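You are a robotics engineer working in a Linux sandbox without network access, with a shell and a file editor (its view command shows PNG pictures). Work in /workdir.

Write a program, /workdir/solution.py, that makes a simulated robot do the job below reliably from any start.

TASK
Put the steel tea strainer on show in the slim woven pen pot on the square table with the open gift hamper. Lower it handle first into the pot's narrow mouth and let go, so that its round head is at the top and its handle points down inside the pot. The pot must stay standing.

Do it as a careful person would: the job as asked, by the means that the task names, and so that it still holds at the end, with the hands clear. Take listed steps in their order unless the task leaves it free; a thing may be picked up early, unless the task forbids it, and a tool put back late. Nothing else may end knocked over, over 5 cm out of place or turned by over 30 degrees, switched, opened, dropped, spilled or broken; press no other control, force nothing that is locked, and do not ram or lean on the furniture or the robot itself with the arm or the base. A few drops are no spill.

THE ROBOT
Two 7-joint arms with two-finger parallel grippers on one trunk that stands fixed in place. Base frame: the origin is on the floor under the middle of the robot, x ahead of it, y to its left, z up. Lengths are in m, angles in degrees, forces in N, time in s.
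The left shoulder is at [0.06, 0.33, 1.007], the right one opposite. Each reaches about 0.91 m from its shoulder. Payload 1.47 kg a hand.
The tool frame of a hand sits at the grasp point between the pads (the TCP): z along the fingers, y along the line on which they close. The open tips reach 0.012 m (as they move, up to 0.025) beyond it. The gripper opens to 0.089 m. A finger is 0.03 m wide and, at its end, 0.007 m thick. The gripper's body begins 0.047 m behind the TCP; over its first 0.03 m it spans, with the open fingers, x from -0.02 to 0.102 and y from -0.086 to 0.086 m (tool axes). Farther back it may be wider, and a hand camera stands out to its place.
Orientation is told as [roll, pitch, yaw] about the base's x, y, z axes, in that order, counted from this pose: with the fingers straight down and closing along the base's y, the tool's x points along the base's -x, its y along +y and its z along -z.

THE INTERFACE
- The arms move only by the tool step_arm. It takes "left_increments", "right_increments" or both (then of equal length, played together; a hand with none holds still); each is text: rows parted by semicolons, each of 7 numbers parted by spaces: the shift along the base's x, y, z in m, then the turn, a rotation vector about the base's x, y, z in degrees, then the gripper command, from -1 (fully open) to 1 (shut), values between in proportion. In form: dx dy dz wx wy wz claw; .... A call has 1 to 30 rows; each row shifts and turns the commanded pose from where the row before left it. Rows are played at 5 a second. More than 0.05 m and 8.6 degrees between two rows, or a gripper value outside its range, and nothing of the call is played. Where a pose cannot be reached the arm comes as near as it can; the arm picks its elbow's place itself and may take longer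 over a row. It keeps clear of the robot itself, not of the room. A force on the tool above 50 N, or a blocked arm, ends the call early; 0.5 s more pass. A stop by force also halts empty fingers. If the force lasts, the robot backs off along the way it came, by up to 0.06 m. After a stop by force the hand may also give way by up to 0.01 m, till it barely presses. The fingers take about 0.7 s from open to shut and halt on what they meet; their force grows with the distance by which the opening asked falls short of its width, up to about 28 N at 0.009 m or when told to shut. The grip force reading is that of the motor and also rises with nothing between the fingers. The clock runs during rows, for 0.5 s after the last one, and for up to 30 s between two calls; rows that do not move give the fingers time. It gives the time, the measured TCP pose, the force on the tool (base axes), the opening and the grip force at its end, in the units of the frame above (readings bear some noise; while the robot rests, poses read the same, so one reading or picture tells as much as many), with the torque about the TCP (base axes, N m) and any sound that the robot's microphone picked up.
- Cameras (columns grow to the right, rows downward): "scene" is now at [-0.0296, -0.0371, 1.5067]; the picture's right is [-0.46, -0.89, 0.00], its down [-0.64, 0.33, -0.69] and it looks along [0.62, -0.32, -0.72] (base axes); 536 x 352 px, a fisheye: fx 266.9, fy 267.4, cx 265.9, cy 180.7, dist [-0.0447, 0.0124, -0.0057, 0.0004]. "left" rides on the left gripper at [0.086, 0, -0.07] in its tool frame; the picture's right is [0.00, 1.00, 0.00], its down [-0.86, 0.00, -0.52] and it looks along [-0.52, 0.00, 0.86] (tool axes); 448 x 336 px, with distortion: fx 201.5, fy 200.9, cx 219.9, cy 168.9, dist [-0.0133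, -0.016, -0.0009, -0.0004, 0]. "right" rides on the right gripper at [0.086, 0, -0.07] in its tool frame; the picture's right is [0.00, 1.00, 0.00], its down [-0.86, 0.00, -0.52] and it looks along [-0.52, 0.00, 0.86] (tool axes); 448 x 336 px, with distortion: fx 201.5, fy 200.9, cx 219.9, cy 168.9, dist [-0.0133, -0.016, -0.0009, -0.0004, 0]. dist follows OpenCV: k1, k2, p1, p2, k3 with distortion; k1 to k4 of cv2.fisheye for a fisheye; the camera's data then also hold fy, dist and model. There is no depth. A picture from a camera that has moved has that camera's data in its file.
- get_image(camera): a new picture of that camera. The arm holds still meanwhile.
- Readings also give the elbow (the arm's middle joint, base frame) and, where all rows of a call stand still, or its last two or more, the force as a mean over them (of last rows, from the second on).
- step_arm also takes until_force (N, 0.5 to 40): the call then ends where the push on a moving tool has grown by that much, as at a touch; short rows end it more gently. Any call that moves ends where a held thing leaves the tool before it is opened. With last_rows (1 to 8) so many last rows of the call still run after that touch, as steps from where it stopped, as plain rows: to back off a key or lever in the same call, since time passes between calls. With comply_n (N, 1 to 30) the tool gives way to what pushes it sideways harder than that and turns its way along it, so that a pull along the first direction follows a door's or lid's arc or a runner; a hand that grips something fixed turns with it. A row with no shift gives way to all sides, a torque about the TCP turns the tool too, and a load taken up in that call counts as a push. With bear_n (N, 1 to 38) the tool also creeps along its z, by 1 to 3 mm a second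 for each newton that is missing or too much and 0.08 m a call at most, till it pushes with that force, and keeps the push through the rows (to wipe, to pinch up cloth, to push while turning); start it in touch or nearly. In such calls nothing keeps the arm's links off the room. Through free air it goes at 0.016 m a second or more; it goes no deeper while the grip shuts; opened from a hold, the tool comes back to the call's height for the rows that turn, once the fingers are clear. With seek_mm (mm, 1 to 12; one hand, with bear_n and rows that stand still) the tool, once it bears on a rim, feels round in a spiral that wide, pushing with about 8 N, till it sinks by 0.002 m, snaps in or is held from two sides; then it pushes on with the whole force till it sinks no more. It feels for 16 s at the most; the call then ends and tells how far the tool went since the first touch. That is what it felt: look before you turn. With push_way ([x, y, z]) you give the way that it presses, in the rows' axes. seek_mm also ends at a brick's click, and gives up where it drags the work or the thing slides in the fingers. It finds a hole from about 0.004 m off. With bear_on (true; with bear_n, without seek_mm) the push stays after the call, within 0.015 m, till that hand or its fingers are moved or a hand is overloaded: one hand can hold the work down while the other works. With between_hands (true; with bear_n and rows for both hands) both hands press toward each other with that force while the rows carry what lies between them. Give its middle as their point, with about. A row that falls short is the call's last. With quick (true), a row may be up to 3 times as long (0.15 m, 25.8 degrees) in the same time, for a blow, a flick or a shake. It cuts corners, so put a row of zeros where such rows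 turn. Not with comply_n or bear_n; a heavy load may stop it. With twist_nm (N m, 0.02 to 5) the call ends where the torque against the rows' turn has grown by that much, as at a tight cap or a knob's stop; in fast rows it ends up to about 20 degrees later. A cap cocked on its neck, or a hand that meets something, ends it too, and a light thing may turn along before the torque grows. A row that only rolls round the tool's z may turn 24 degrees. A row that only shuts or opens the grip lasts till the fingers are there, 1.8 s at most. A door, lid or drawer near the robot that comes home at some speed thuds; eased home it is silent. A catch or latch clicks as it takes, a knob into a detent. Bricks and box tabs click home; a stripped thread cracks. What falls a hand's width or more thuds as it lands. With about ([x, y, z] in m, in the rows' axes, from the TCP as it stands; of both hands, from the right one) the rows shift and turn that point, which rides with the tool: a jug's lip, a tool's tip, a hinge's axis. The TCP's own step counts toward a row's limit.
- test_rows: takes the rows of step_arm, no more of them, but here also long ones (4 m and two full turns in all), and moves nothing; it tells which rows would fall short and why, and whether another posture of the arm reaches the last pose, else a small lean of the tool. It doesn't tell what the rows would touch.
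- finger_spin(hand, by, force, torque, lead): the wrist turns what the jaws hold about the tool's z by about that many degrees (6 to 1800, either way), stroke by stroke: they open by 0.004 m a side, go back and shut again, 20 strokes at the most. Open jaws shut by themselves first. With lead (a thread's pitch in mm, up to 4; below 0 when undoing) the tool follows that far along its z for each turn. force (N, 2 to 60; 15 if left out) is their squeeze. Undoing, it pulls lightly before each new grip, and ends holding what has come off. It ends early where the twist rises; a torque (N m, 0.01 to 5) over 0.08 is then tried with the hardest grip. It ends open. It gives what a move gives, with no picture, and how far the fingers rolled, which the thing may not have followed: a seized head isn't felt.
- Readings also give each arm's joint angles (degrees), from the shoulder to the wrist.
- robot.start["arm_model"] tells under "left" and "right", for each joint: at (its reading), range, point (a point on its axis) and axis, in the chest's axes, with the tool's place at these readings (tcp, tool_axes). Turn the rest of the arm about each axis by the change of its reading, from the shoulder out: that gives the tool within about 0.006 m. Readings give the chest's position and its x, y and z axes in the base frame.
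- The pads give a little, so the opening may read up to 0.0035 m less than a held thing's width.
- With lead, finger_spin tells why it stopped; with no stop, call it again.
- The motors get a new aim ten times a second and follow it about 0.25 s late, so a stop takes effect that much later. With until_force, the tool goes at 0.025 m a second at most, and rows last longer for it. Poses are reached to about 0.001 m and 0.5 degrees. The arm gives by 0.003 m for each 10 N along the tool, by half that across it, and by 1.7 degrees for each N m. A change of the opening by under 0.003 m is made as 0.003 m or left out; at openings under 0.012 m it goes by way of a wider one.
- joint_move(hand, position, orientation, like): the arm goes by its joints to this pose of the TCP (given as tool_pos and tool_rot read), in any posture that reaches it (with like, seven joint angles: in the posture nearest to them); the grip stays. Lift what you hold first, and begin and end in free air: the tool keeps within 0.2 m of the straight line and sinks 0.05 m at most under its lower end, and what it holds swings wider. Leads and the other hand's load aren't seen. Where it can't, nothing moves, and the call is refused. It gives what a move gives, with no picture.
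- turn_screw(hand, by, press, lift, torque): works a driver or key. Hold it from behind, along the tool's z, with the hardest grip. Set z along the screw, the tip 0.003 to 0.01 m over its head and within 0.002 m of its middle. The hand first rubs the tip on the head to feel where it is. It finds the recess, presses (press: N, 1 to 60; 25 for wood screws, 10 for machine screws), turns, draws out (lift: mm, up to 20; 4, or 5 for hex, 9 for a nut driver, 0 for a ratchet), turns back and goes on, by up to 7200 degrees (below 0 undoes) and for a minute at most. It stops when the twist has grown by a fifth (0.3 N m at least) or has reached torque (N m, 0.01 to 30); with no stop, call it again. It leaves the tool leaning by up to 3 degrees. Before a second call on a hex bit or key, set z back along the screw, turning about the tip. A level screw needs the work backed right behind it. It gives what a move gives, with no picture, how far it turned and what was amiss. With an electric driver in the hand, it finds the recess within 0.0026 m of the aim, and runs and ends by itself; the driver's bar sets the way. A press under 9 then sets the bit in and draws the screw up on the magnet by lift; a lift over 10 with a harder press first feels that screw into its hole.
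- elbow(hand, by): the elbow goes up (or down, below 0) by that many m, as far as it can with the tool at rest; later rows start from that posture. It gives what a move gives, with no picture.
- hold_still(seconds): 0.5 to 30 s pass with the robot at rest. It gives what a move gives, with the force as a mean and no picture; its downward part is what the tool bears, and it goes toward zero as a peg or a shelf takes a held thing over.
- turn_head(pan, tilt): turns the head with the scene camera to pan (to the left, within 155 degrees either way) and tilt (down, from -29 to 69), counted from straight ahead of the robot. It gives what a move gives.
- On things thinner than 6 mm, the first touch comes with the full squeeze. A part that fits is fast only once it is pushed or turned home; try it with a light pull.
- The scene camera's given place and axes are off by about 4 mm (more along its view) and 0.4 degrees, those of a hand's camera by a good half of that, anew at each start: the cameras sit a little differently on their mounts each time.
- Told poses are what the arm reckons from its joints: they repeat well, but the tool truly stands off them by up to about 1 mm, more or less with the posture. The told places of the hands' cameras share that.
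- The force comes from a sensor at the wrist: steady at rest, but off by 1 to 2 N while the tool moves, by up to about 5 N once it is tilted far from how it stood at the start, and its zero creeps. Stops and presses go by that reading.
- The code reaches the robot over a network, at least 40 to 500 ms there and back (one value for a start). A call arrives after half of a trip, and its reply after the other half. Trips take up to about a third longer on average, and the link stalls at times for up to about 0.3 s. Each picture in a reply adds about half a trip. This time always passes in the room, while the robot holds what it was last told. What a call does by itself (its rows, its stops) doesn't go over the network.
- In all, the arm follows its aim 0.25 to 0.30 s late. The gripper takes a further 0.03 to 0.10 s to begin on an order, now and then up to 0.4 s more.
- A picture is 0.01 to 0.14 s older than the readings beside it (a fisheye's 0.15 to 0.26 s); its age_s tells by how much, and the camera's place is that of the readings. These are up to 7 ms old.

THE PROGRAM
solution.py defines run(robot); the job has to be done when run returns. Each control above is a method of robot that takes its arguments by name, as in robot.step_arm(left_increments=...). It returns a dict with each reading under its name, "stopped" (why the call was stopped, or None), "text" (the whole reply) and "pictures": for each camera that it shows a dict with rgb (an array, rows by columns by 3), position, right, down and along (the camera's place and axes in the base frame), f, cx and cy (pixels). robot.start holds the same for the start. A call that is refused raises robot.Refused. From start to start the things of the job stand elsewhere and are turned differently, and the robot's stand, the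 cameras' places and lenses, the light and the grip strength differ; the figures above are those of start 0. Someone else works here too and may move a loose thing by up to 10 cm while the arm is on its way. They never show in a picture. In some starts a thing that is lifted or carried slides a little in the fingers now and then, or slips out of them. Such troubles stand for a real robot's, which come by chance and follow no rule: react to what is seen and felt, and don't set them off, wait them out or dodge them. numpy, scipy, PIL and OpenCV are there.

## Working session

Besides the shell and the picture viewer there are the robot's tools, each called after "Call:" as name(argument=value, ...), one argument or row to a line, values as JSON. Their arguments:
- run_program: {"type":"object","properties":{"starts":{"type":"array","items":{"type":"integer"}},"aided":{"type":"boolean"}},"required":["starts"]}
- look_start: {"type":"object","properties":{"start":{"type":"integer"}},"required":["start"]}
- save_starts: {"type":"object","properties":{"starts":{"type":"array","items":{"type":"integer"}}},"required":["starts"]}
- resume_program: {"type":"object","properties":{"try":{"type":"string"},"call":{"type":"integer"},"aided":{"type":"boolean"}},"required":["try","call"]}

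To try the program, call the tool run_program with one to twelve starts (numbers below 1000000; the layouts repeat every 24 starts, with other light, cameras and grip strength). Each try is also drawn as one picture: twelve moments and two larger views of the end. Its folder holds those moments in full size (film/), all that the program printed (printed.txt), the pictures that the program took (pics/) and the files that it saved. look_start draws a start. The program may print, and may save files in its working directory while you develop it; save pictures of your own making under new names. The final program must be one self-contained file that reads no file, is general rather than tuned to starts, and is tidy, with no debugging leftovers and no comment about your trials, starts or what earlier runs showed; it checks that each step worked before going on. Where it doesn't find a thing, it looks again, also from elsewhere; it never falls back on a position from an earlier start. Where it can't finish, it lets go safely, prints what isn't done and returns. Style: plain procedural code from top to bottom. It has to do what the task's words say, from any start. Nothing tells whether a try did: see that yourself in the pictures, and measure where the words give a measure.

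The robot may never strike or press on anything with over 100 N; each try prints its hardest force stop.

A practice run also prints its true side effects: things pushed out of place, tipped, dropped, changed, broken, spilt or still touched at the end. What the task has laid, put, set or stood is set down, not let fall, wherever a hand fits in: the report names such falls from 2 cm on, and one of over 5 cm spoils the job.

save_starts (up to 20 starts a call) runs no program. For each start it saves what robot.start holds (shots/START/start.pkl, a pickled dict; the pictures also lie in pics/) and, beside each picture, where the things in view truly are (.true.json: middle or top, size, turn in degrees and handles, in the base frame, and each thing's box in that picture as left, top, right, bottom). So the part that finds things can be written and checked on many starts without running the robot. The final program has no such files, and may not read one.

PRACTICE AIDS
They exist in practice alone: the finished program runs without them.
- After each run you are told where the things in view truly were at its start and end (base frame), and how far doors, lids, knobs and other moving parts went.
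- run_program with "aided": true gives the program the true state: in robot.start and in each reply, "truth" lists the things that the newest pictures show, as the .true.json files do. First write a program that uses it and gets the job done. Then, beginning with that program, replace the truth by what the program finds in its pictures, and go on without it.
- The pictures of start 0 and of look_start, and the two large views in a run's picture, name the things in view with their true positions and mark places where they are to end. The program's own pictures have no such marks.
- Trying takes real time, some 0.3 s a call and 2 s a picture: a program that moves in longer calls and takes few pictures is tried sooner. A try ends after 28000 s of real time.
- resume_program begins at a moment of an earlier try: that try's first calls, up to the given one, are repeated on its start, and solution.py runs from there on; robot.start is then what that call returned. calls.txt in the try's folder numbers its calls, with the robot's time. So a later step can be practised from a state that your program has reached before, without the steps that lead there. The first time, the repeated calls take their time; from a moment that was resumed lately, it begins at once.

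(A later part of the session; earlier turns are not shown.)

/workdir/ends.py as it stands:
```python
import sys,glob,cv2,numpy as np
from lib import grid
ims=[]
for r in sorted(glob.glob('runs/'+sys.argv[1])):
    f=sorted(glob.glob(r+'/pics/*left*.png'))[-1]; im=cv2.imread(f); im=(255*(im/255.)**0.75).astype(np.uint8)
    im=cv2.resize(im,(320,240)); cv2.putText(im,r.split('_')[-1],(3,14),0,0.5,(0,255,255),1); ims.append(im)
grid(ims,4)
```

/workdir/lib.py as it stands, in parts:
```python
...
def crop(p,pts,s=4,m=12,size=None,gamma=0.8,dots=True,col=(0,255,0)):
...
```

View /workdir/pics/m.png

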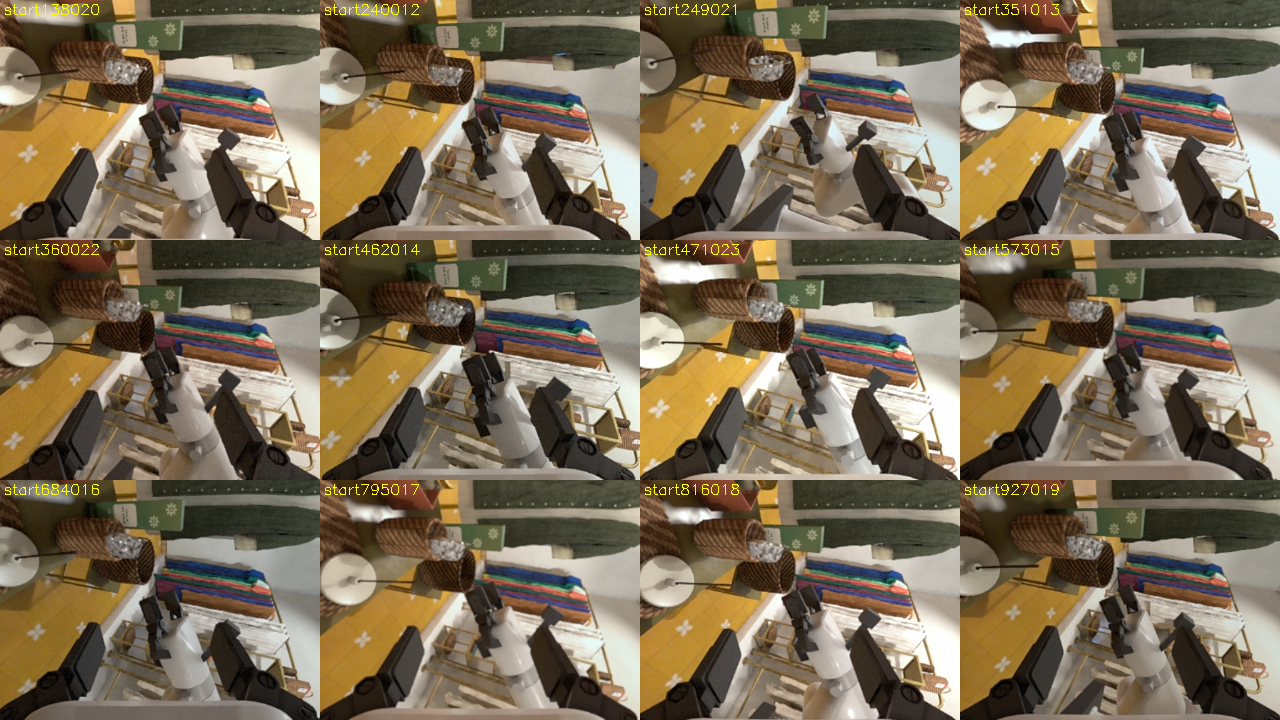

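Call:
run_program(
  starts=[480000,480001,480002,480003,480004,480005,480006,480007,480008,480009,480010,480011],
)

```text
start 480000: the program ran to its end; ended at 178 s after 103 calls; force stops 0; side effects: none; picture: runs/032_start480000/film.png
truly, at the start (base frame, m): tea strainer middle [0.675, 0.173, 0.65], turned -135.0 degrees; woven pen pot middle [0.701, -0.048, 0.683], turned 106.0 degrees; incense box middle [0.774, -0.102, 0.737], turned -143.0 degrees; agarbatti stick middle [0.616, 0.05, 0.712], turned -135.0 degrees
truly, at the end (base frame, m): tea strainer middle [0.7, -0.046, 0.721], turned -154.0 degrees; woven pen pot middle [0.701, -0.048, 0.682], turned 106.0 degrees; agarbatti stick middle [0.616, 0.05, 0.712], turned -135.0 degrees; incense box middle [0.774, -0.102, 0.737], turned -143.0 degrees; incense holder middle [0.61, 0.044, 0.641], turned -135.0 degrees; oval woven mat middle [0.666, 0.138, 0.623], turned -135.0 degrees; snack jar middle [0.837, 0.025, 0.726], turned -146.0 degrees; snack jar middle [0.853, 0.152, 0.718], turned -162.0 degrees; snack jar middle [0.868, 0.228, 0.717], turned -170.0 degrees; spice jar middle [0.893, 0.072, 0.725], turned -154.0 degrees; incense box middle [0.922, 0.127, 0.756], turned -115.0 degrees
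Setback: the strainer is not where it was
The strainer stands in the pen pot.

start 480001: the program ran to its end; ended at 129 s after 76 calls; force stops 0; side effects: none; picture: runs/032_start480001/film.png
truly, at the start (base frame, m): tea strainer middle [0.648, 0.082, 0.65], turned -135.0 degrees; woven pen pot middle [0.661, -0.146, 0.683], turned 170.0 degrees; agarbatti stick middle [0.588, -0.041, 0.712], turned -135.0 degrees; incense box middle [0.747, -0.194, 0.737], turned -143.0 degrees; oval woven mat middle [0.638, 0.047, 0.623], turned -135.0 degrees; snack jar middle [0.826, 0.06, 0.718], turned -162.0 degrees; snack jar middle [0.84, 0.137, 0.717], turned -170.0 degrees; incense holder middle [0.582, -0.047, 0.641], turned -135.0 degrees; snack jar middle [0.809, -0.066, 0.726], turned -146.0 degrees; incense box middle [0.894, 0.035, 0.756], turned -115.0 degrees; snack jar middle [0.904, 0.103, 0.736], turned -178.0 degrees; spice jar middle [0.865, -0.02, 0.725], turned -154.0 degrees; hamper insert middle [0.852, 0.024, 0.654], turned -102.0 degrees
truly, at the end (base frame, m): tea strainer middle [0.661, -0.145, 0.72], turned -163.0 degrees; woven pen pot middle [0.661, -0.146, 0.682], turned 170.0 degrees; agarbatti stick middle [0.589, -0.041, 0.712], turned -135.0 degrees; incense box middle [0.747, -0.194, 0.737], turned -143.0 degrees; incense holder middle [0.582, -0.048, 0.641], turned -135.0 degrees; oval woven mat middle [0.639, 0.046, 0.623], turned -135.0 degrees; snack jar middle [0.809, -0.066, 0.726], turned -146.0 degrees; snack jar middle [0.826, 0.06, 0.718], turned -162.0 degrees; snack jar middle [0.84, 0.137, 0.717], turned -170.0 degrees
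The strainer stands in the pen pot.

start 480002: the program ran to its end; ended at 134 s after 76 calls; force stops 0; side effects: none; picture: runs/032_start480002/film.png
truly, at the start (base frame, m): tea strainer middle [0.8, 0.048, 0.65], turned -135.0 degrees; woven pen pot middle [0.823, -0.172, 0.683], turned -175.0 degrees; agarbatti stick middle [0.741, -0.075, 0.712], turned -135.0 degrees; oval woven mat middle [0.791, 0.013, 0.623], turned -135.0 degrees
truly, at the end (base frame, m): tea strainer middle [0.824, -0.171, 0.72], turned -166.0 degrees; woven pen pot middle [0.823, -0.172, 0.682], turned -174.0 degrees; agarbatti stick middle [0.742, -0.075, 0.712], turned -135.0 degrees; incense box middle [0.899, -0.228, 0.737], turned -143.0 degrees; incense holder middle [0.735, -0.081, 0.641], turned -135.0 degrees; oval woven mat middle [0.792, 0.012, 0.623], turned -135.0 degrees; snack jar middle [0.962, -0.1, 0.726], turned -146.0 degrees; snack jar middle [0.979, 0.026, 0.718], turned -162.0 degrees; snack jar middle [0.993, 0.103, 0.717], turned -170.0 degrees; spice jar middle [1.018, -0.053, 0.725], turned -154.0 degrees; incense box middle [1.047, 0.002, 0.756], turned -115.0 degrees
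The strainer stands in the pen pot.

start 480003: the program ran to its end; ended at 215 s after 103 calls; force stops 0; side effects: none; picture: runs/032_start480003/film.png
truly, at the start (base frame, m): tea strainer middle [0.694, 0.058, 0.65], turned -135.0 degrees; woven pen pot middle [0.712, -0.165, 0.683], turned 53.0 degrees; agarbatti stick middle [0.635, -0.065, 0.712], turned -135.0 degrees
truly, at the end (base frame, m): tea strainer middle [0.711, -0.163, 0.721], turned -171.0 degrees; woven pen pot middle [0.712, -0.165, 0.682], turned 53.0 degrees; agarbatti stick middle [0.635, -0.065, 0.712], turned -135.0 degrees; incense box middle [0.793, -0.218, 0.737], turned -143.0 degrees; incense holder middle [0.629, -0.072, 0.641], turned -135.0 degrees; oval woven mat middle [0.685, 0.022, 0.623], turned -135.0 degrees; snack jar middle [0.856, -0.09, 0.726], turned -146.0 degrees; snack jar middle [0.872, 0.036, 0.718], turned -162.0 degrees; snack jar middle [0.887, 0.113, 0.717], turned -170.0 degrees; spice jar middle [0.912, -0.044, 0.725], turned -154.0 degrees
Setback: the strainer is not where it was
The strainer stands in the pen pot.

start 480004: the program ran to its end; ended at 133 s after 76 calls; force stops 0; side effects: none; picture: runs/032_start480004/film.png
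truly, at the start (base frame, m): tea strainer middle [0.671, 0.105, 0.65], turned -135.0 degrees; woven pen pot middle [0.701, -0.117, 0.683], turned 117.0 degrees; agarbatti stick middle [0.612, -0.018, 0.712], turned -135.0 degrees; incense box middle [0.77, -0.17, 0.737], turned -143.0 degrees; incense holder middle [0.605, -0.024, 0.641], turned -135.0 degrees
truly, at the end (base frame, m): tea strainer middle [0.701, -0.118, 0.721], turned -147.0 degrees; woven pen pot middle [0.701, -0.117, 0.682], turned 118.0 degrees; agarbatti stick middle [0.612, -0.018, 0.712], turned -135.0 degrees; incense box middle [0.77, -0.17, 0.737], turned -143.0 degrees; incense holder middle [0.605, -0.024, 0.641], turned -135.0 degrees; oval woven mat middle [0.662, 0.07, 0.623], turned -135.0 degrees; snack jar middle [0.832, -0.043, 0.726], turned -146.0 degrees; snack jar middle [0.849, 0.084, 0.718], turned -162.0 degrees; snack jar middle [0.863, 0.16, 0.717], turned -170.0 degrees; spice jar middle [0.888, 0.004, 0.725], turned -154.0 degrees; incense box middle [0.917, 0.059, 0.756], turned -115.0 degrees
The strainer stands in the pen pot.

start 480005: the program ran to its end; ended at 133 s after 76 calls; force stops 0; side effects: none; picture: runs/032_start480005/film.png
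truly, at the start (base frame, m): tea strainer middle [0.723, 0.055, 0.65], turned -135.0 degrees; woven pen pot middle [0.769, -0.14, 0.683], turned -135.0 degrees; agarbatti stick middle [0.664, -0.068, 0.712], turned -135.0 degrees
truly, at the end (base frame, m): tea strainer middle [0.771, -0.139, 0.721], turned -166.0 degrees; woven pen pot middle [0.77, -0.14, 0.682], turned -135.0 degrees; agarbatti stick middle [0.664, -0.069, 0.712], turned -135.0 degrees; incense box middle [0.822, -0.221, 0.737], turned -143.0 degrees; incense holder middle [0.658, -0.075, 0.641], turned -135.0 degrees; snack jar middle [0.885, -0.094, 0.726], turned -146.0 degrees; oval woven mat middle [0.714, 0.019, 0.623], turned -135.0 degrees; snack jar middle [0.901, 0.033, 0.718], turned -162.0 degrees; snack jar middle [0.916, 0.11, 0.717], turned -170.0 degrees; spice jar middle [0.941, -0.047, 0.725], turned -154.0 degrees; incense box middle [0.97, 0.008, 0.756], turned -115.0 degrees
The strainer stands in the pen pot.

start 480006: the program ran to its end; ended at 214 s after 103 calls; force stops 0; side effects: none; picture: runs/032_start480006/film.png
truly, at the start (base frame, m): tea strainer middle [0.696, 0.06, 0.65], turned -135.0 degrees; woven pen pot middle [0.742, -0.135, 0.683], turned -135.0 degrees; agarbatti stick middle [0.636, -0.064, 0.712], turned -135.0 degrees; incense box middle [0.795, -0.216, 0.737], turned -143.0 degrees; incense holder middle [0.63, -0.07, 0.641], turned -135.0 degrees; snack jar middle [0.888, 0.114, 0.717], turned -170.0 degrees
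truly, at the end (base frame, m): tea strainer middle [0.74, -0.133, 0.72], turned -147.0 degrees; woven pen pot middle [0.74, -0.135, 0.682], turned -136.0 degrees; agarbatti stick middle [0.637, -0.064, 0.712], turned -135.0 degrees; incense box middle [0.795, -0.216, 0.737], turned -143.0 degrees; incense holder middle [0.63, -0.07, 0.641], turned -135.0 degrees; oval woven mat middle [0.687, 0.024, 0.623], turned -135.0 degrees; snack jar middle [0.857, -0.089, 0.726], turned -146.0 degrees; snack jar middle [0.874, 0.038, 0.718], turned -162.0 degrees; snack jar middle [0.888, 0.114, 0.717], turned -170.0 degrees; spice jar middle [0.913, -0.042, 0.725], turned -154.0 degrees; incense box middle [0.942, 0.013, 0.756], turned -115.0 degrees; snack jar middle [0.952, 0.08, 0.736], turned -178.0 degrees
Setback: the strainer is not where it was
The strainer stands in the pen pot.

start 480007: the program ran to its end; ended at 121 s after 76 calls; force stops 0; side effects: none; picture: runs/032_start480007/film.png
truly, at the start (base frame, m): tea strainer middle [0.69, 0.054, 0.65], turned -135.0 degrees; woven pen pot middle [0.736, -0.141, 0.683], turned -135.0 degrees; agarbatti stick middle [0.631, -0.069, 0.712], turned -135.0 degrees; oval woven mat middle [0.68, 0.019, 0.623], turned -135.0 degrees
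truly, at the end (base frame, m): tea strainer middle [0.737, -0.14, 0.721], turned -167.0 degrees; woven pen pot middle [0.736, -0.141, 0.682], turned -135.0 degrees; agarbatti stick middle [0.631, -0.069, 0.712], turned -135.0 degrees; incense box middle [0.789, -0.222, 0.737], turned -143.0 degrees; incense holder middle [0.625, -0.076, 0.641], turned -135.0 degrees; snack jar middle [0.852, -0.094, 0.726], turned -146.0 degrees; oval woven mat middle [0.681, 0.018, 0.623], turned -135.0 degrees; snack jar middle [0.868, 0.032, 0.718], turned -162.0 degrees; snack jar middle [0.882, 0.109, 0.717], turned -170.0 degrees; spice jar middle [0.907, -0.048, 0.725], turned -154.0 degrees; incense box middle [0.937, 0.007, 0.756], turned -115.0 degrees
The strainer stands in the pen pot.

start 480008: the program ran to its end; ended at 206 s after 112 calls; force stops 0; side effects: none; picture: runs/032_start480008/film.png
truly, at the start (base frame, m): tea strainer middle [0.803, -0.025, 0.65], turned -135.0 degrees; woven pen pot middle [0.849, -0.219, 0.683], turned -135.0 degrees; agarbatti stick middle [0.743, -0.148, 0.712], turned -135.0 degrees
truly, at the end (base frame, m): tea strainer middle [0.849, -0.219, 0.72], turned -177.0 degrees; woven pen pot middle [0.848, -0.22, 0.682], turned -134.0 degrees; agarbatti stick middle [0.743, -0.148, 0.712], turned -135.0 degrees; incense box middle [0.902, -0.3, 0.737], turned -143.0 degrees; incense holder middle [0.737, -0.154, 0.641], turned -135.0 degrees; oval woven mat middle [0.793, -0.06, 0.623], turned -135.0 degrees; snack jar middle [0.964, -0.173, 0.726], turned -146.0 degrees; snack jar middle [0.981, -0.046, 0.718], turned -162.0 degrees; snack jar middle [0.995, 0.03, 0.717], turned -170.0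 degrees; spice jar middle [1.02, -0.126, 0.725], turned -154.0 degrees; incense box middle [1.049, -0.071, 0.756], turned -115.0 degrees; snack jar middle [1.059, -0.004, 0.736], turned -178.0 degrees
The strainer stands in the pen pot.

start 480009: the program ran to its end; ended at 127 s after 76 calls; force stops 0; side effects: none; picture: runs/032_start480009/film.png
truly, at the start (base frame, m): tea strainer middle [0.837, 0.201, 0.65], turned -135.0 degrees; woven pen pot middle [0.867, -0.01, 0.683], turned -179.0 degrees
truly, at the end (base frame, m): tea strainer middle [0.864, -0.008, 0.721], turned -151.0 degrees; woven pen pot middle [0.866, -0.01, 0.682], turned -179.0 degrees; agarbatti stick middle [0.778, 0.078, 0.712], turned -135.0 degrees; incense box middle [0.936, -0.075, 0.737], turned -143.0 degrees; incense holder middle [0.772, 0.071, 0.641], turned -135.0 degrees; oval woven mat middle [0.828, 0.165, 0.623], turned -135.0 degrees; snack jar middle [0.999, 0.053, 0.726], turned -146.0 degrees; snack jar middle [1.015, 0.179, 0.718], turned -162.0 degrees; snack jar middle [1.03, 0.256, 0.717], turned -170.0 degrees; spice jar middle [1.055, 0.099, 0.725], turned -154.0 degrees; incense box middle [1.084, 0.154, 0.756], turned -115.0 degrees
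The strainer stands in the pen pot.

start 480010: the program ran to its end; ended at 149 s after 76 calls; force stops 0; side effects: none; picture: runs/032_start480010/film.png
truly, at the start (base frame, m): tea strainer middle [0.636, 0.07, 0.65], turned -135.0 degrees; woven pen pot middle [0.67, -0.129, 0.683], turned -54.0 degrees; agarbatti stick middle [0.576, -0.053, 0.712], turned -135.0 degrees; oval woven mat middle [0.626, 0.035, 0.623], turned -135.0 degrees
truly, at the end (base frame, m): tea strainer middle [0.672, -0.131, 0.72], turned -143.0 degrees; woven pen pot middle [0.67, -0.129, 0.682], turned -54.0 degrees; agarbatti stick middle [0.577, -0.053, 0.712], turned -135.0 degrees; incense box middle [0.735, -0.206, 0.737], turned -143.0 degrees; incense holder middle [0.57, -0.06, 0.641], turned -135.0 degrees; oval woven mat middle [0.627, 0.034, 0.623], turned -135.0 degrees; snack jar middle [0.797, -0.078, 0.726], turned -146.0 degrees; snack jar middle [0.814, 0.048, 0.718], turned -162.0 degrees; snack jar middle [0.828, 0.125, 0.717], turned -170.0 degrees; spice jar middle [0.853, -0.032, 0.725], turned -154.0 degrees; incense box middle [0.882, 0.024, 0.756], turned -115.0 degrees
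The strainer stands in the pen pot.

start 480011: the program ran to its end; ended at 216 s after 111 calls; force stops 0; side effects: none; picture: runs/032_start480011/film.png
truly, at the start (base frame, m): tea strainer middle [0.822, 0.027, 0.65], turned -135.0 degrees; woven pen pot middle [0.868, -0.167, 0.683], turned -135.0 degrees
truly, at the end (base frame, m): tea strainer middle [0.881, -0.165, 0.72], turned -144.0 degrees; woven pen pot middle [0.867, -0.168, 0.682], turned -136.0 degrees; agarbatti stick middle [0.762, -0.096, 0.712], turned -135.0 degrees; incense box middle [0.921, -0.249, 0.737], turned -143.0 degrees; incense holder middle [0.756, -0.102, 0.641], turned -135.0 degrees; oval woven mat middle [0.812, -0.009, 0.623], turned -135.0 degrees; snack jar middle [0.983, -0.121, 0.726], turned -146.0 degrees; snack jar middle [1.0, 0.005, 0.718], turned -162.0 degrees; snack jar middle [1.014, 0.082, 0.717], turned -170.0 degrees; spice jar middle [1.039, -0.075, 0.725], turned -154.0 degrees; incense box middle [1.068, -0.019, 0.756], turned -115.0 degrees; snack jar middle [1.078, 0.048, 0.736], turned -178.0 degrees
The strainer stands in the pen pot.
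```

```bash
cd /workdir && md5sum solution.py && python3 ends.py '032*' && ls runs/032_start480011 runs/032_start480011/film && ls runs/032_start480011/pics | tail -12 && cat runs/032_start480011/printed.txt && tail -32 runs/032_start480011/calls.txt | cut -c1-220
```

```text
5a9265291ef2cb06fc55360b393ff8fc  solution.py
runs/032_start480011:
calls.txt
film
film.png
pics
printed.txt
solution.py

runs/032_start480011/film:
00_0s.png
01_14s.png
02_37s.png
03_51s.png
04_78s.png
05_91s.png
06_113s.png
07_125s.png
08_151s.png
09_170s.png
10_204s.png
11_216s.png
112_left.json
112_left.png
115_left.json
115_left.png
117_left.json
117_left.png
119_left.json
119_left.png
127_left.json
127_left.png
128_right.json
128_right.png
The strainer stands in the pen pot.
80 147.7 s step_arm
81 149.4 s step_arm
82 151.0 s step_arm
83 152.8 s step_arm
84 154.7 s step_arm
85 157.3 s step_arm
86 159.1 s step_arm
87 163.4 s step_arm
88 163.7 s get_image
89 164.1 s get_image
90 166.6 s step_arm
91 167.0 s get_image
92 170.3 s step_arm
93 170.6 s get_image
94 173.2 s step_arm
95 173.6 s get_image
96 176.7 s step_arm
97 176.9 s get_image
98 183.7 s step_arm
99 185.2 s step_arm
100 186.4 s step_arm
101 187.8 s step_arm
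102 189.1 s step_arm
103 191.1 s step_arm
104 191.4 s get_image
105 191.9 s get_image
106 193.4 s step_arm
107 199.2 s step_arm
108 202.8 s step_arm
109 204.1 s step_arm
110 209.9 s step_arm
111 216.1 s step_arm
```

View /workdir/runs/032_start480011/film.png

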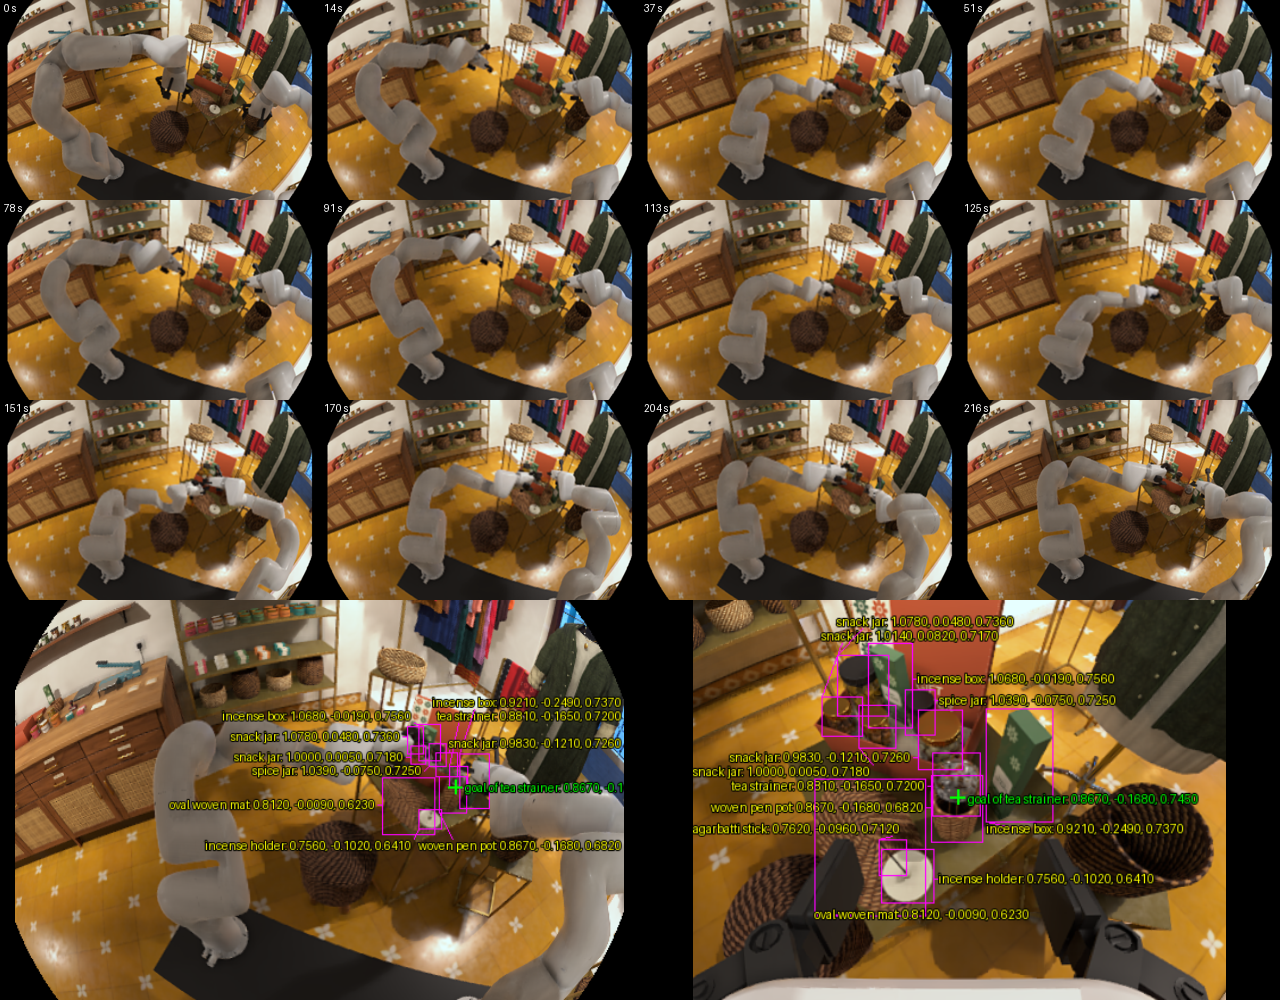

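View /workdir/pics/m.png

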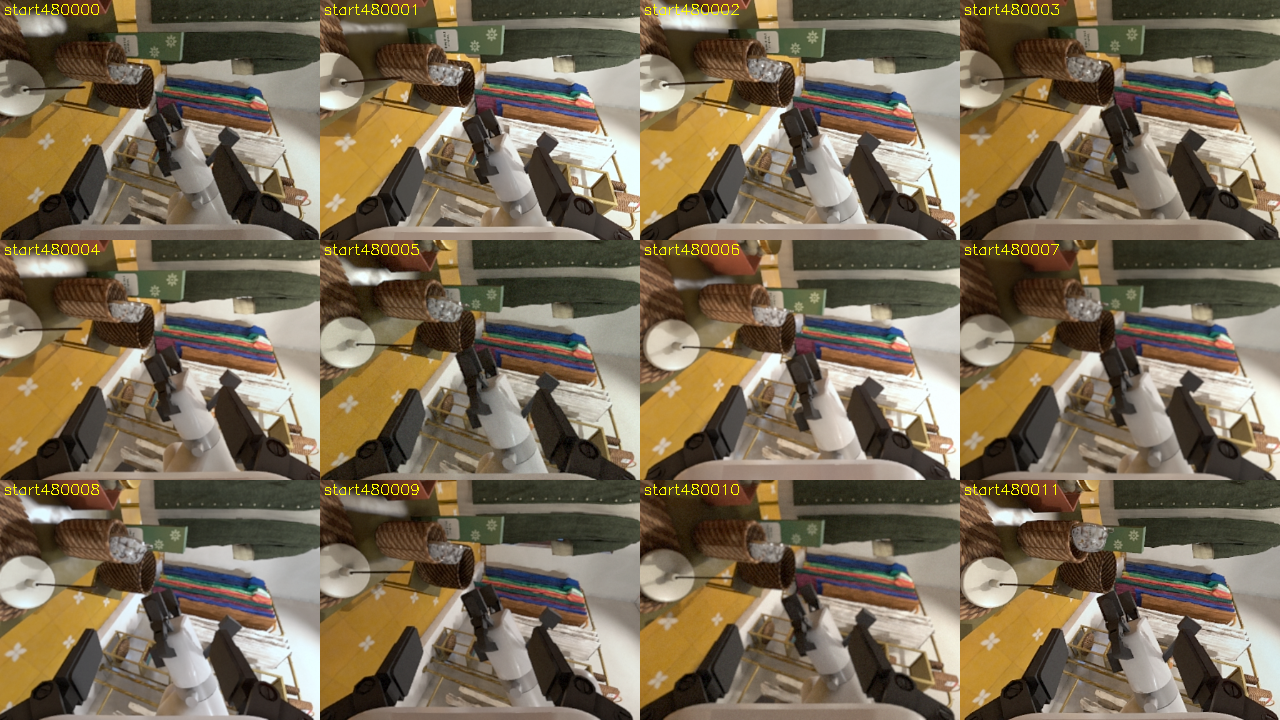

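```bash
cd /workdir && python3 - <<'E'
from PIL import Image
d='runs/032_start480011/pics/'
a=Image.open(d+'127_left.png').crop((50,20,250,150)).resize((1000,650),Image.LANCZOS).rotate(90,expand=True)
b=Image.open(d+'128_right.png').crop((160,90,290,250)).resize((812,1000),Image.LANCZOS)
m=Image.new('RGB',(650+812,1000)); m.paste(a,(0,0)); m.paste(b,(650,0)); m.save('pics/zoom_480011.png')
E
for d in runs/031* runs/032*; do cmp -s $d/solution.py solution.py || echo "differs $d"; done; grep -c 'not where it was' runs/031*/printed.txt runs/032*/printed.txt | grep -v ':0' | wc -l; cat runs/031*/printed.txt runs/032*/printed.txt | sort | uniq -c
```

```text
9
      9 Setback: the strainer is not where it was
     24 The strainer stands in the pen pot.
```

View /workdir/pics/zoom_480011.png

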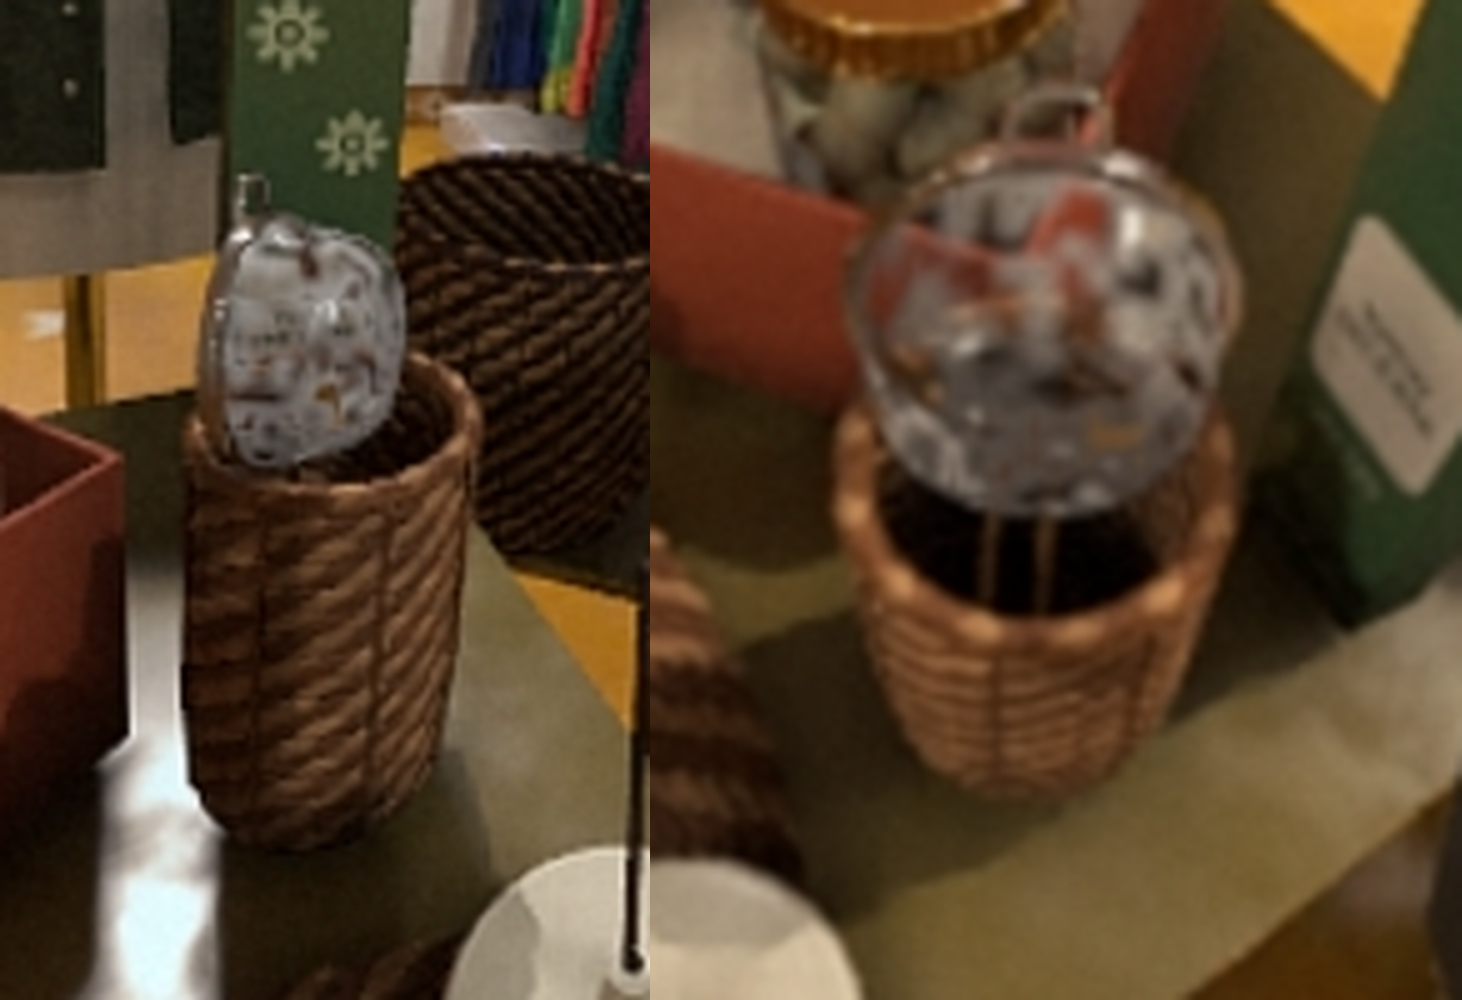

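```bash
cd /workdir && cat solution.py | sed -n 1,380p
```

```text
"""Stand the tea strainer, handle first, in the woven pen pot.

The left hand picks the strainer up by its handle and holds it upright. The right hand takes it
over by the ring, which leaves the whole handle free, and lowers it into the pot while the left
hand's camera watches from the side.

Poses are 4 x 4 matrices in the base frame, lengths in m, angles in degrees. The strainer's frame
sits in the middle of its ring, with x along the handle and z out of the bowl's open side.
"""
import cv2
import numpy as np
from scipy.spatial.transform import Rotation

UP = np.array([0.0, 0.0, 1.0])
FINGERS_DOWN = np.diag([-1.0, 1.0, -1.0])
OPEN = 0.089
CLEAR_HEIGHT = 1.0
ATTEMPTS = 9
TRIES_PER_GRIP = 3

HANDLE_END = 0.139  # from the ring's middle
HANDLE_GRIP = 0.053  # from the ring's middle
RESTING_SLOPE = 14  # of the handle, when the strainer lies on its bowl
POT_DEPTH = 0.122
BOWL_BELOW_MOUTH = 0.087  # with the strainer lying and the pot standing on one table

CIRCLE = np.array([[np.cos(a), np.sin(a), 0] for a in np.radians(range(0, 360, 10))])
HEAD = np.vstack([CIRCLE * radius - UP * depth for radius, depth in
                  [(0.035, -0.005), (0.035, -0.001), (0.031, 0.012), (0.029, 0.022), (0.02, 0.03)]])
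WIRES = np.array([[x, side * (0.0057 + 0.012 * x), 0] for x in np.arange(0.05, 0.16, 0.003) for side in (-1, 1)])
CELL = 0.003  # of a top view

now = {}  # the newest readings
jaws = {'left': OPEN, 'right': OPEN}  # the opening asked of each hand
grips = {}  # the strainer's pose in the frame of each hand that holds it


class Setback(Exception):
    """A step did not work out; the job is taken up again from what the hands then hold."""


# ---------------------------------------------------------------- poses

def pose(position, axes=np.eye(3)):
    result = np.eye(4)
    result[:3, :3], result[:3, 3] = axes, position
    return result


def heading(azimuth, dip=0):
    azimuth, dip = np.radians([azimuth, dip])
    return np.array([np.cos(azimuth) * np.cos(dip), np.sin(azimuth) * np.cos(dip), -np.sin(dip)])


def azimuth_of(vector):
    return np.degrees(np.arctan2(vector[1], vector[0]))


def facing(position, z, x=UP):
    """The pose whose z is given and whose x lies as near as it can to the given one."""
    y = np.cross(z, x)
    y = y / np.linalg.norm(y)
    return pose(position, np.column_stack([np.cross(y, z), y, z]))


def turned(axes, *angles):
    return pose([0, 0, 0], Rotation.from_euler(axes, np.squeeze(angles), degrees=True).as_matrix())


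def backed(hand_pose, distance):
    return hand_pose @ pose([0, 0, -distance])


def raised(any_pose, height):
    return pose(UP * height) @ any_pose


def gap(start, goal):
    """The shift and the turn (a rotation vector) that lead from one pose to another."""
    turn = Rotation.from_matrix(goal[:3, :3] @ start[:3, :3].T).as_rotvec(degrees=True)
    return goal[:3, 3] - start[:3, 3], turn


def near(one, other, distance, angle):
    shift, turn = gap(one, other)
    return np.linalg.norm(shift) < distance and np.linalg.norm(turn) < angle


def transform(poses, points):
    return points @ np.swapaxes(poses[..., :3, :3], -1, -2) + poses[..., None, :3, 3]


# ---------------------------------------------------------------- arms

def tool(hand):
    axes = Rotation.from_euler('xyz', now[hand + '_tool_rot'], degrees=True).as_matrix()
    return pose(now[hand + '_tool_pos'], axes @ FINGERS_DOWN)


def play(robot, hand, steps, **options):
    claw = 1 - 2 * jaws[hand] / OPEN
    rows = ';'.join(' '.join('%.5f' % value for value in [*step, claw]) for step in steps)
    now.update(robot.step_arm(**{hand + '_increments': rows}, **options))


def move(robot, hand, goal, touch=None):
    """Go straight to the goal and tell if the hand arrived.

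    With touch (N), a contact that is felt twice at the same place ends the move.
    """
    for _ in range(4):
        start = tool(hand)
        shift, turn = gap(start, goal)
        stride = 0.003 if touch else 0.025
        rows = int(min(29, 1 + max(np.linalg.norm(shift) / stride, np.linalg.norm(turn) / 6)))
        steps = [np.r_[shift, turn] / rows] * rows + [np.zeros(6)]
        play(robot, hand, steps, **({'until_force': touch} if touch else {}))
        if jaws[hand] == 0:
            check_hold(hand)
        if near(tool(hand), goal, 0.003, 3):
            return True
        if near(tool(hand), start, 0.002, 1) or (now['stopped'] and not touch):
            break
    if not touch:
        raise Setback('the %s hand fell short (%s)' % (hand, now['stopped'] or 'out of reach'))
    return False


def set_jaws(robot, hand, width):
    jaws[hand] = width
    play(robot, hand, [np.zeros(6)] * 2)


def holds(hand):
    """Whether the left hand has the handle or the rim, or the right hand the whole ring."""
    least, most = (0.0015, 0.011) if hand == 'left' else (0.057, 0.073)
    return jaws[hand] == 0 and least < now[hand + '_opening'] < most


def check_hold(hand):
    if not holds(hand):
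        raise Setback('the %s hand does not hold the strainer' % hand)


def arm_at(model, angles):
    """The tool's pose, and each joint's axis and place, at these joint angles."""
    link, axes, places = pose(now['chest position'], np.transpose(now['chest axes'])), [], []
    turns = np.array(model['axis']) * (angles - model['at'])[:, None]
    turns = Rotation.from_rotvec(turns, degrees=True).as_matrix()
    for axis, point, turn in zip(model['axis'], model['point'], turns):
        axes.append(link[:3, :3] @ axis)
        places.append(link[:3, :3] @ point + link[:3, 3])
        link = link @ pose(point - turn @ point, turn)
    return link @ pose(model['tcp'], np.transpose(model['tool_axes'])), np.array(axes), np.array(places)


def rehearse(model, angles, route):
    """Follow a route on the arm's model: the last joint angles and the least room left to a joint."""
    low, high = np.transpose(model['range'])
    low[1] = -15  # with the upper arm upright, the shoulder may swing either way
    room = np.inf
    for goal in route:
        shift, turn = gap(arm_at(model, angles)[0], goal)
        steps = int(1 + max(np.linalg.norm(shift) / 0.02, np.linalg.norm(turn) / 5))
        for steps_left in [*range(steps, 0, -1), 1, 1]:
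            here, axes, places = arm_at(model, angles)
            shift, turn = gap(here, goal)
            error = np.r_[shift, 0.3 * np.radians(turn)] / steps_left
            jacobian = np.vstack([np.cross(axes, here[:3, 3] - places).T, 0.3 * axes.T])
            damped = jacobian @ jacobian.T + 1e-4 * np.eye(6)
            angles = angles + np.degrees(jacobian.T @ np.linalg.solve(damped, error))
            elbow_out = abs(places[3, 1] - places[0, 1])
            room = min(room, *(angles - low), *(high - angles), 200 * (0.3 - elbow_out))
        if np.linalg.norm(error) > 0.002:
            room = -np.inf
    return angles, room


def take_posture(robot, hand, route):
    """Go to the route's first pose in a posture from which the joints can follow all of it."""
    model, present = now['arm_model'][hand], np.array(now[hand + '_joint angles'])
    seeds = [np.array([-swing, 40.0, swing, 100, wrist, 30, -wrist])
             for swing in (-30, 0, 30, 60) for wrist in (-90, -45, 0, 45, 90)]
    choices = []
    for seed in [present] + seeds:
        angles = rehearse(model, seed, route[:1])[0]
        room = rehearse(model, angles, route)[1]
        choices.append((min(room, 30) - 0.03 * np.abs(angles - present).max(), room, angles))
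    rotation = Rotation.from_matrix(route[0][:3, :3] @ FINGERS_DOWN).as_euler('xyz', degrees=True)
    for _, room, angles in sorted(choices, key=lambda choice: -choice[0]):
        if room < 2:
            continue
        try:
            if np.abs(angles - present).max() > 2:
                now.update(robot.joint_move(hand=hand, position=route[0][:3, 3].tolist(),
                                            orientation=rotation.tolist(), like=angles.tolist()))
            return
        except robot.Refused:
            continue
    raise Setback('the %s arm cannot reach all that it has to' % hand)


def within_reach(hand, goal, spare):
    """Whether the arm gets to this pose with so much length to spare."""
    model = now['arm_model'][hand]
    return rehearse(model, np.array([0.0, 40, 0, 100, 0, 30, 0]), [backed(goal, -spare)])[1] > -np.inf


# ---------------------------------------------------------------- pictures

def look(robot, hand):
    """A picture from a hand's camera, as log brightness, log green/red and log blue/red."""
    picture = robot.get_image(camera=hand)['pictures'][hand]
    lens = np.array([[picture['f'], 0, picture['cx']], [0, picture['fy'], picture['cy']], [0, 0, 1]])
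    rgb = cv2.undistort(np.float32(picture['rgb']), lens, np.array(picture['dist'], float))
    rgb = cv2.GaussianBlur(rgb, (0, 0), 0.6)
    red, green, blue = cv2.split(np.log(rgb + 8))
    colour = np.dstack([(red + green + blue) / 3, green - red, blue - red])
    return {'eye': np.array(picture['position']), 'focal': picture['f'], 'rgb': rgb, 'colour': colour,
            'matrix': lens @ np.array([picture['right'], picture['down'], picture['along']]),
            'pale': blue - red, 'steel': colour @ np.float32([-0.5, 2, 0.6]), 'hidden': 0}


def carried(view, hand_pose):
    """The view in the frame of a hand that stood at this pose."""
    eye = transform(np.linalg.inv(hand_pose), view['eye'][None])[0]
    return {**view, 'eye': eye, 'matrix': view['matrix'] @ hand_pose[:3, :3]}


def changes(view, background):
    """The view with thin things marked as steel that differ from a picture taken from the same place."""
    difference = np.uint8(np.clip(128 + 80 * np.log((view['rgb'] + 20) / (background['rgb'] + 20)), 0, 255))
    thin = np.float32(difference) - cv2.medianBlur(difference, 15)
    return {**view, 'steel': np.linalg.norm(thin, axis=2) / 200}


def moved_between(first, first_pose, second, second_pose, hidden=0):
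    """Two pictures from one place of a hand that moved, each set off against the other, in its frame.

    The handle is left out of account up to the distance hidden from the ring's middle.
    """
    views = carried(changes(first, second), first_pose), carried(changes(second, first), second_pose)
    return [{**view, 'hidden': hidden} for view in views]


def pixels(view, points):
    scaled = np.float32((points - view['eye']) @ view['matrix'].T)
    return scaled[..., :2] / np.maximum(scaled[..., 2:], 1e-3)


def read(image, places):
    return cv2.remap(image, places, None, cv2.INTER_LINEAR, borderValue=(np.nan,) * 4)


def ramp(value, zero, one):
    return np.clip((value - zero) / (one - zero), 0, 1)


def around(image, inner, outer):
    """For each cell of a top view, the mean over a ring round it."""
    reach = int(outer / CELL) + 1
    radius = np.hypot(*np.mgrid[-reach:reach + 1, -reach:reach + 1]) * CELL
    kernel = np.float32((radius >= inner) & (radius <= outer))
    return cv2.filter2D(image, -1, kernel / kernel.sum())


def like_bowl(light, green, blue):
    """A grey disc, neither black nor white, on a warm ground."""
    grey = ramp(blue, -0.7, -0.35) * ramp(green, 0.1, 0) * ramp(light, 3.3, 3.8) * ramp(light, 5.1, 4.85)
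    return around(grey, 0, 0.031) * ramp(around(ramp(blue, -0.4, -0.6), 0.038, 0.048), 0.3, 0.9)


def like_mouth(light, green, blue):
    """A narrow, lit ring of wicker round a darker hollow of wicker."""
    wicker = ramp(np.abs(green - 0.47 * blue), 0.15, 0.07) * ramp(np.abs(blue + 0.83), 0.4, 0.25)
    lit = wicker * ramp(light, 3.6, 4.2)
    hollow = ramp(around(light, 0.031, 0.037) - around(light, 0, 0.025), 0, 0.8)
    hollow *= ramp(around(wicker, 0, 0.025), 0.2, 0.7)
    return around(lit, 0.031, 0.037) * hollow * (1 - 0.5 * around(lit, 0.042, 0.05))


def search(views, likeness, middle, span, layer=0.008):
    """The point within span of the middle that all views show most like the thing, and how like."""
    xs, ys, zs = (np.arange(centre - half, centre + half, step)
                  for centre, half, step in zip(middle, span, (CELL, CELL, layer)))
    best = (-1, None)
    for z in zs:
        plane = np.stack(np.broadcast_arrays(xs[:, None], ys, z), -1)
        total = count = 0
        for view in views:
            top_view = read(view['colour'], pixels(view, plane))
            inside = cv2.erode(np.uint8(np.isfinite(top_view[..., 0])), np.ones((21, 21)))
            total = total + inside * likeness(*cv2.split(np.nan_to_num(top_view)))
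            count = count + inside
        score = total / np.maximum(count, 0.7 * len(views))
        if score.max() > best[0]:
            best = (score.max(), plane.reshape(-1, 3)[score.argmax()])
    return best


def head_match(view, poses):
    """How much greyer the picture is just inside the head's outline than outside, for each pose."""
    outward = np.float32(CIRCLE[:, :2])
    points = pixels(view, transform(poses, HEAD))
    corners = np.take_along_axis(points, (points @ outward.T).argmax(1)[..., None], 1)
    sides = np.roll(corners, -1, 1) - corners
    normals = (outward + np.roll(outward, -1, 0)) / 2
    step = np.float32(max(1.5, 0.0015 * view['focal'] / np.linalg.norm(poses[0, :3, 3] - view['eye'])))
    contrast = 0
    for share in (0.17, 0.5, 0.83):
        edge = corners + share * sides + normals
        drop = read(view['pale'], edge - step * normals) - read(view['pale'], edge + step * normals)
        contrast = contrast + np.nan_to_num(np.tanh(drop / 0.3)) / 3
    lengths = np.linalg.norm(sides, axis=2) + 1e-6
    return (contrast * lengths).sum(1) / lengths.sum(1)


def handle_match(view, poses):
    """How well the handle's wires stand out from both flanks, and stop at its end, for each pose."""
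    model = WIRES[WIRES[:, 0] > view['hidden']]
    points = transform(poses, model)
    rays = points - view['eye']
    outward = np.cross(rays, poses[:, None, :3, 0])
    outward *= np.sign((outward * poses[:, None, :3, 1]).sum(2) * model[:, 1])[..., None]
    width = np.maximum(0.003, 2.4 * np.linalg.norm(rays, axis=2, keepdims=True) / view['focal'])
    outward *= width / np.linalg.norm(outward, axis=2, keepdims=True)
    wires, flanks = (read(view['steel'], pixels(view, places)) for places in (points, points + outward))
    ridge = np.nan_to_num(np.tanh((wires - np.maximum(flanks[:, ::2], flanks[:, 1::2]).repeat(2, 1)) / 0.05))
    on_handle = model[:, 0] < HANDLE_END
    return (ridge[:, on_handle].sum(1) - ridge[:, ~on_handle].clip(0).sum(1)) / on_handle.sum()


def fit(heads, handles, starts, spread, pivot=np.eye(4), rounds=8):
    """The strainer's pose that best matches these views of its head and of its handle.

    Poses are tried round each of the starts; spread gives their shifts and turns in the pivot's frame.
    Each round narrows the tries and drops the worse starts.
    """
    random, spread = np.random.default_rng(0), np.array(spread)
    searches = [(start, np.zeros(6), np.ones(6)) for start in starts]
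    for _ in range(rounds):
        results = []
        for start, best, width in searches:
            tries = np.vstack([best, best + width * random.standard_normal((299, 6))])
            moves = np.tile(np.eye(4), (len(tries), 1, 1))
            moves[:, :3, 3] = (tries * spread)[:, :3]
            moves[:, :3, :3] = Rotation.from_rotvec((tries * spread)[:, 3:], degrees=True).as_matrix()
            poses = start @ pivot @ moves @ np.linalg.inv(pivot)
            matches = [head_match(view, poses) for view in heads] + [handle_match(view, poses) for view in handles]
            scores = np.mean(matches, axis=0) - 0.004 * (tries ** 2).sum(1)
            order = np.argsort(-scores)[:20]
            narrowed = (start, tries[order[0]], 0.3 * width + 0.7 * tries[order].std(0))
            results.append((scores[order[0]], poses[order[0]], narrowed))
        results.sort(key=lambda result: -result[0])
        searches = [result[2] for result in results[:2 + len(results) // 2]]
    return results[0][1]


def match(heads, handles, strainer):
    """The mean match of the head and that of the handle at one pose."""
    return [np.mean([measure(view, strainer[None])[0] for view in views] or [0])
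            for measure, views in ((head_match, heads), (handle_match, handles))]


def unmoved(view, before, mouth):
    """Whether two pictures from one place show the weave of the pot's wall in the same spot."""
    toward = azimuth_of(view['eye'] - mouth)
    wall = np.array([[mouth + 0.036 * heading(toward + side) - UP * depth for side in range(-60, 61, 4)]
                     for depth in np.arange(0.01, 0.1, 0.002)])
    weaves = [np.nan_to_num(read(each['colour'], pixels(view, wall))[..., 0]) for each in (view, before)]
    one, other = ((weave - cv2.blur(weave, (7, 7))).ravel() for weave in weaves)
    return np.corrcoef(one, other)[0, 1] > 0.5


# ---------------------------------------------------------------- the steps

def lookout(hand, forward=0.0, outward=0.0):
    """A pose high over the space in front of the robot, with the camera looking down on it."""
    side = 1 if hand == 'left' else -1
    return facing([0.62 + forward, side * (0.2 + outward), CLEAR_HEIGHT], heading(-20 * side, 50))
```

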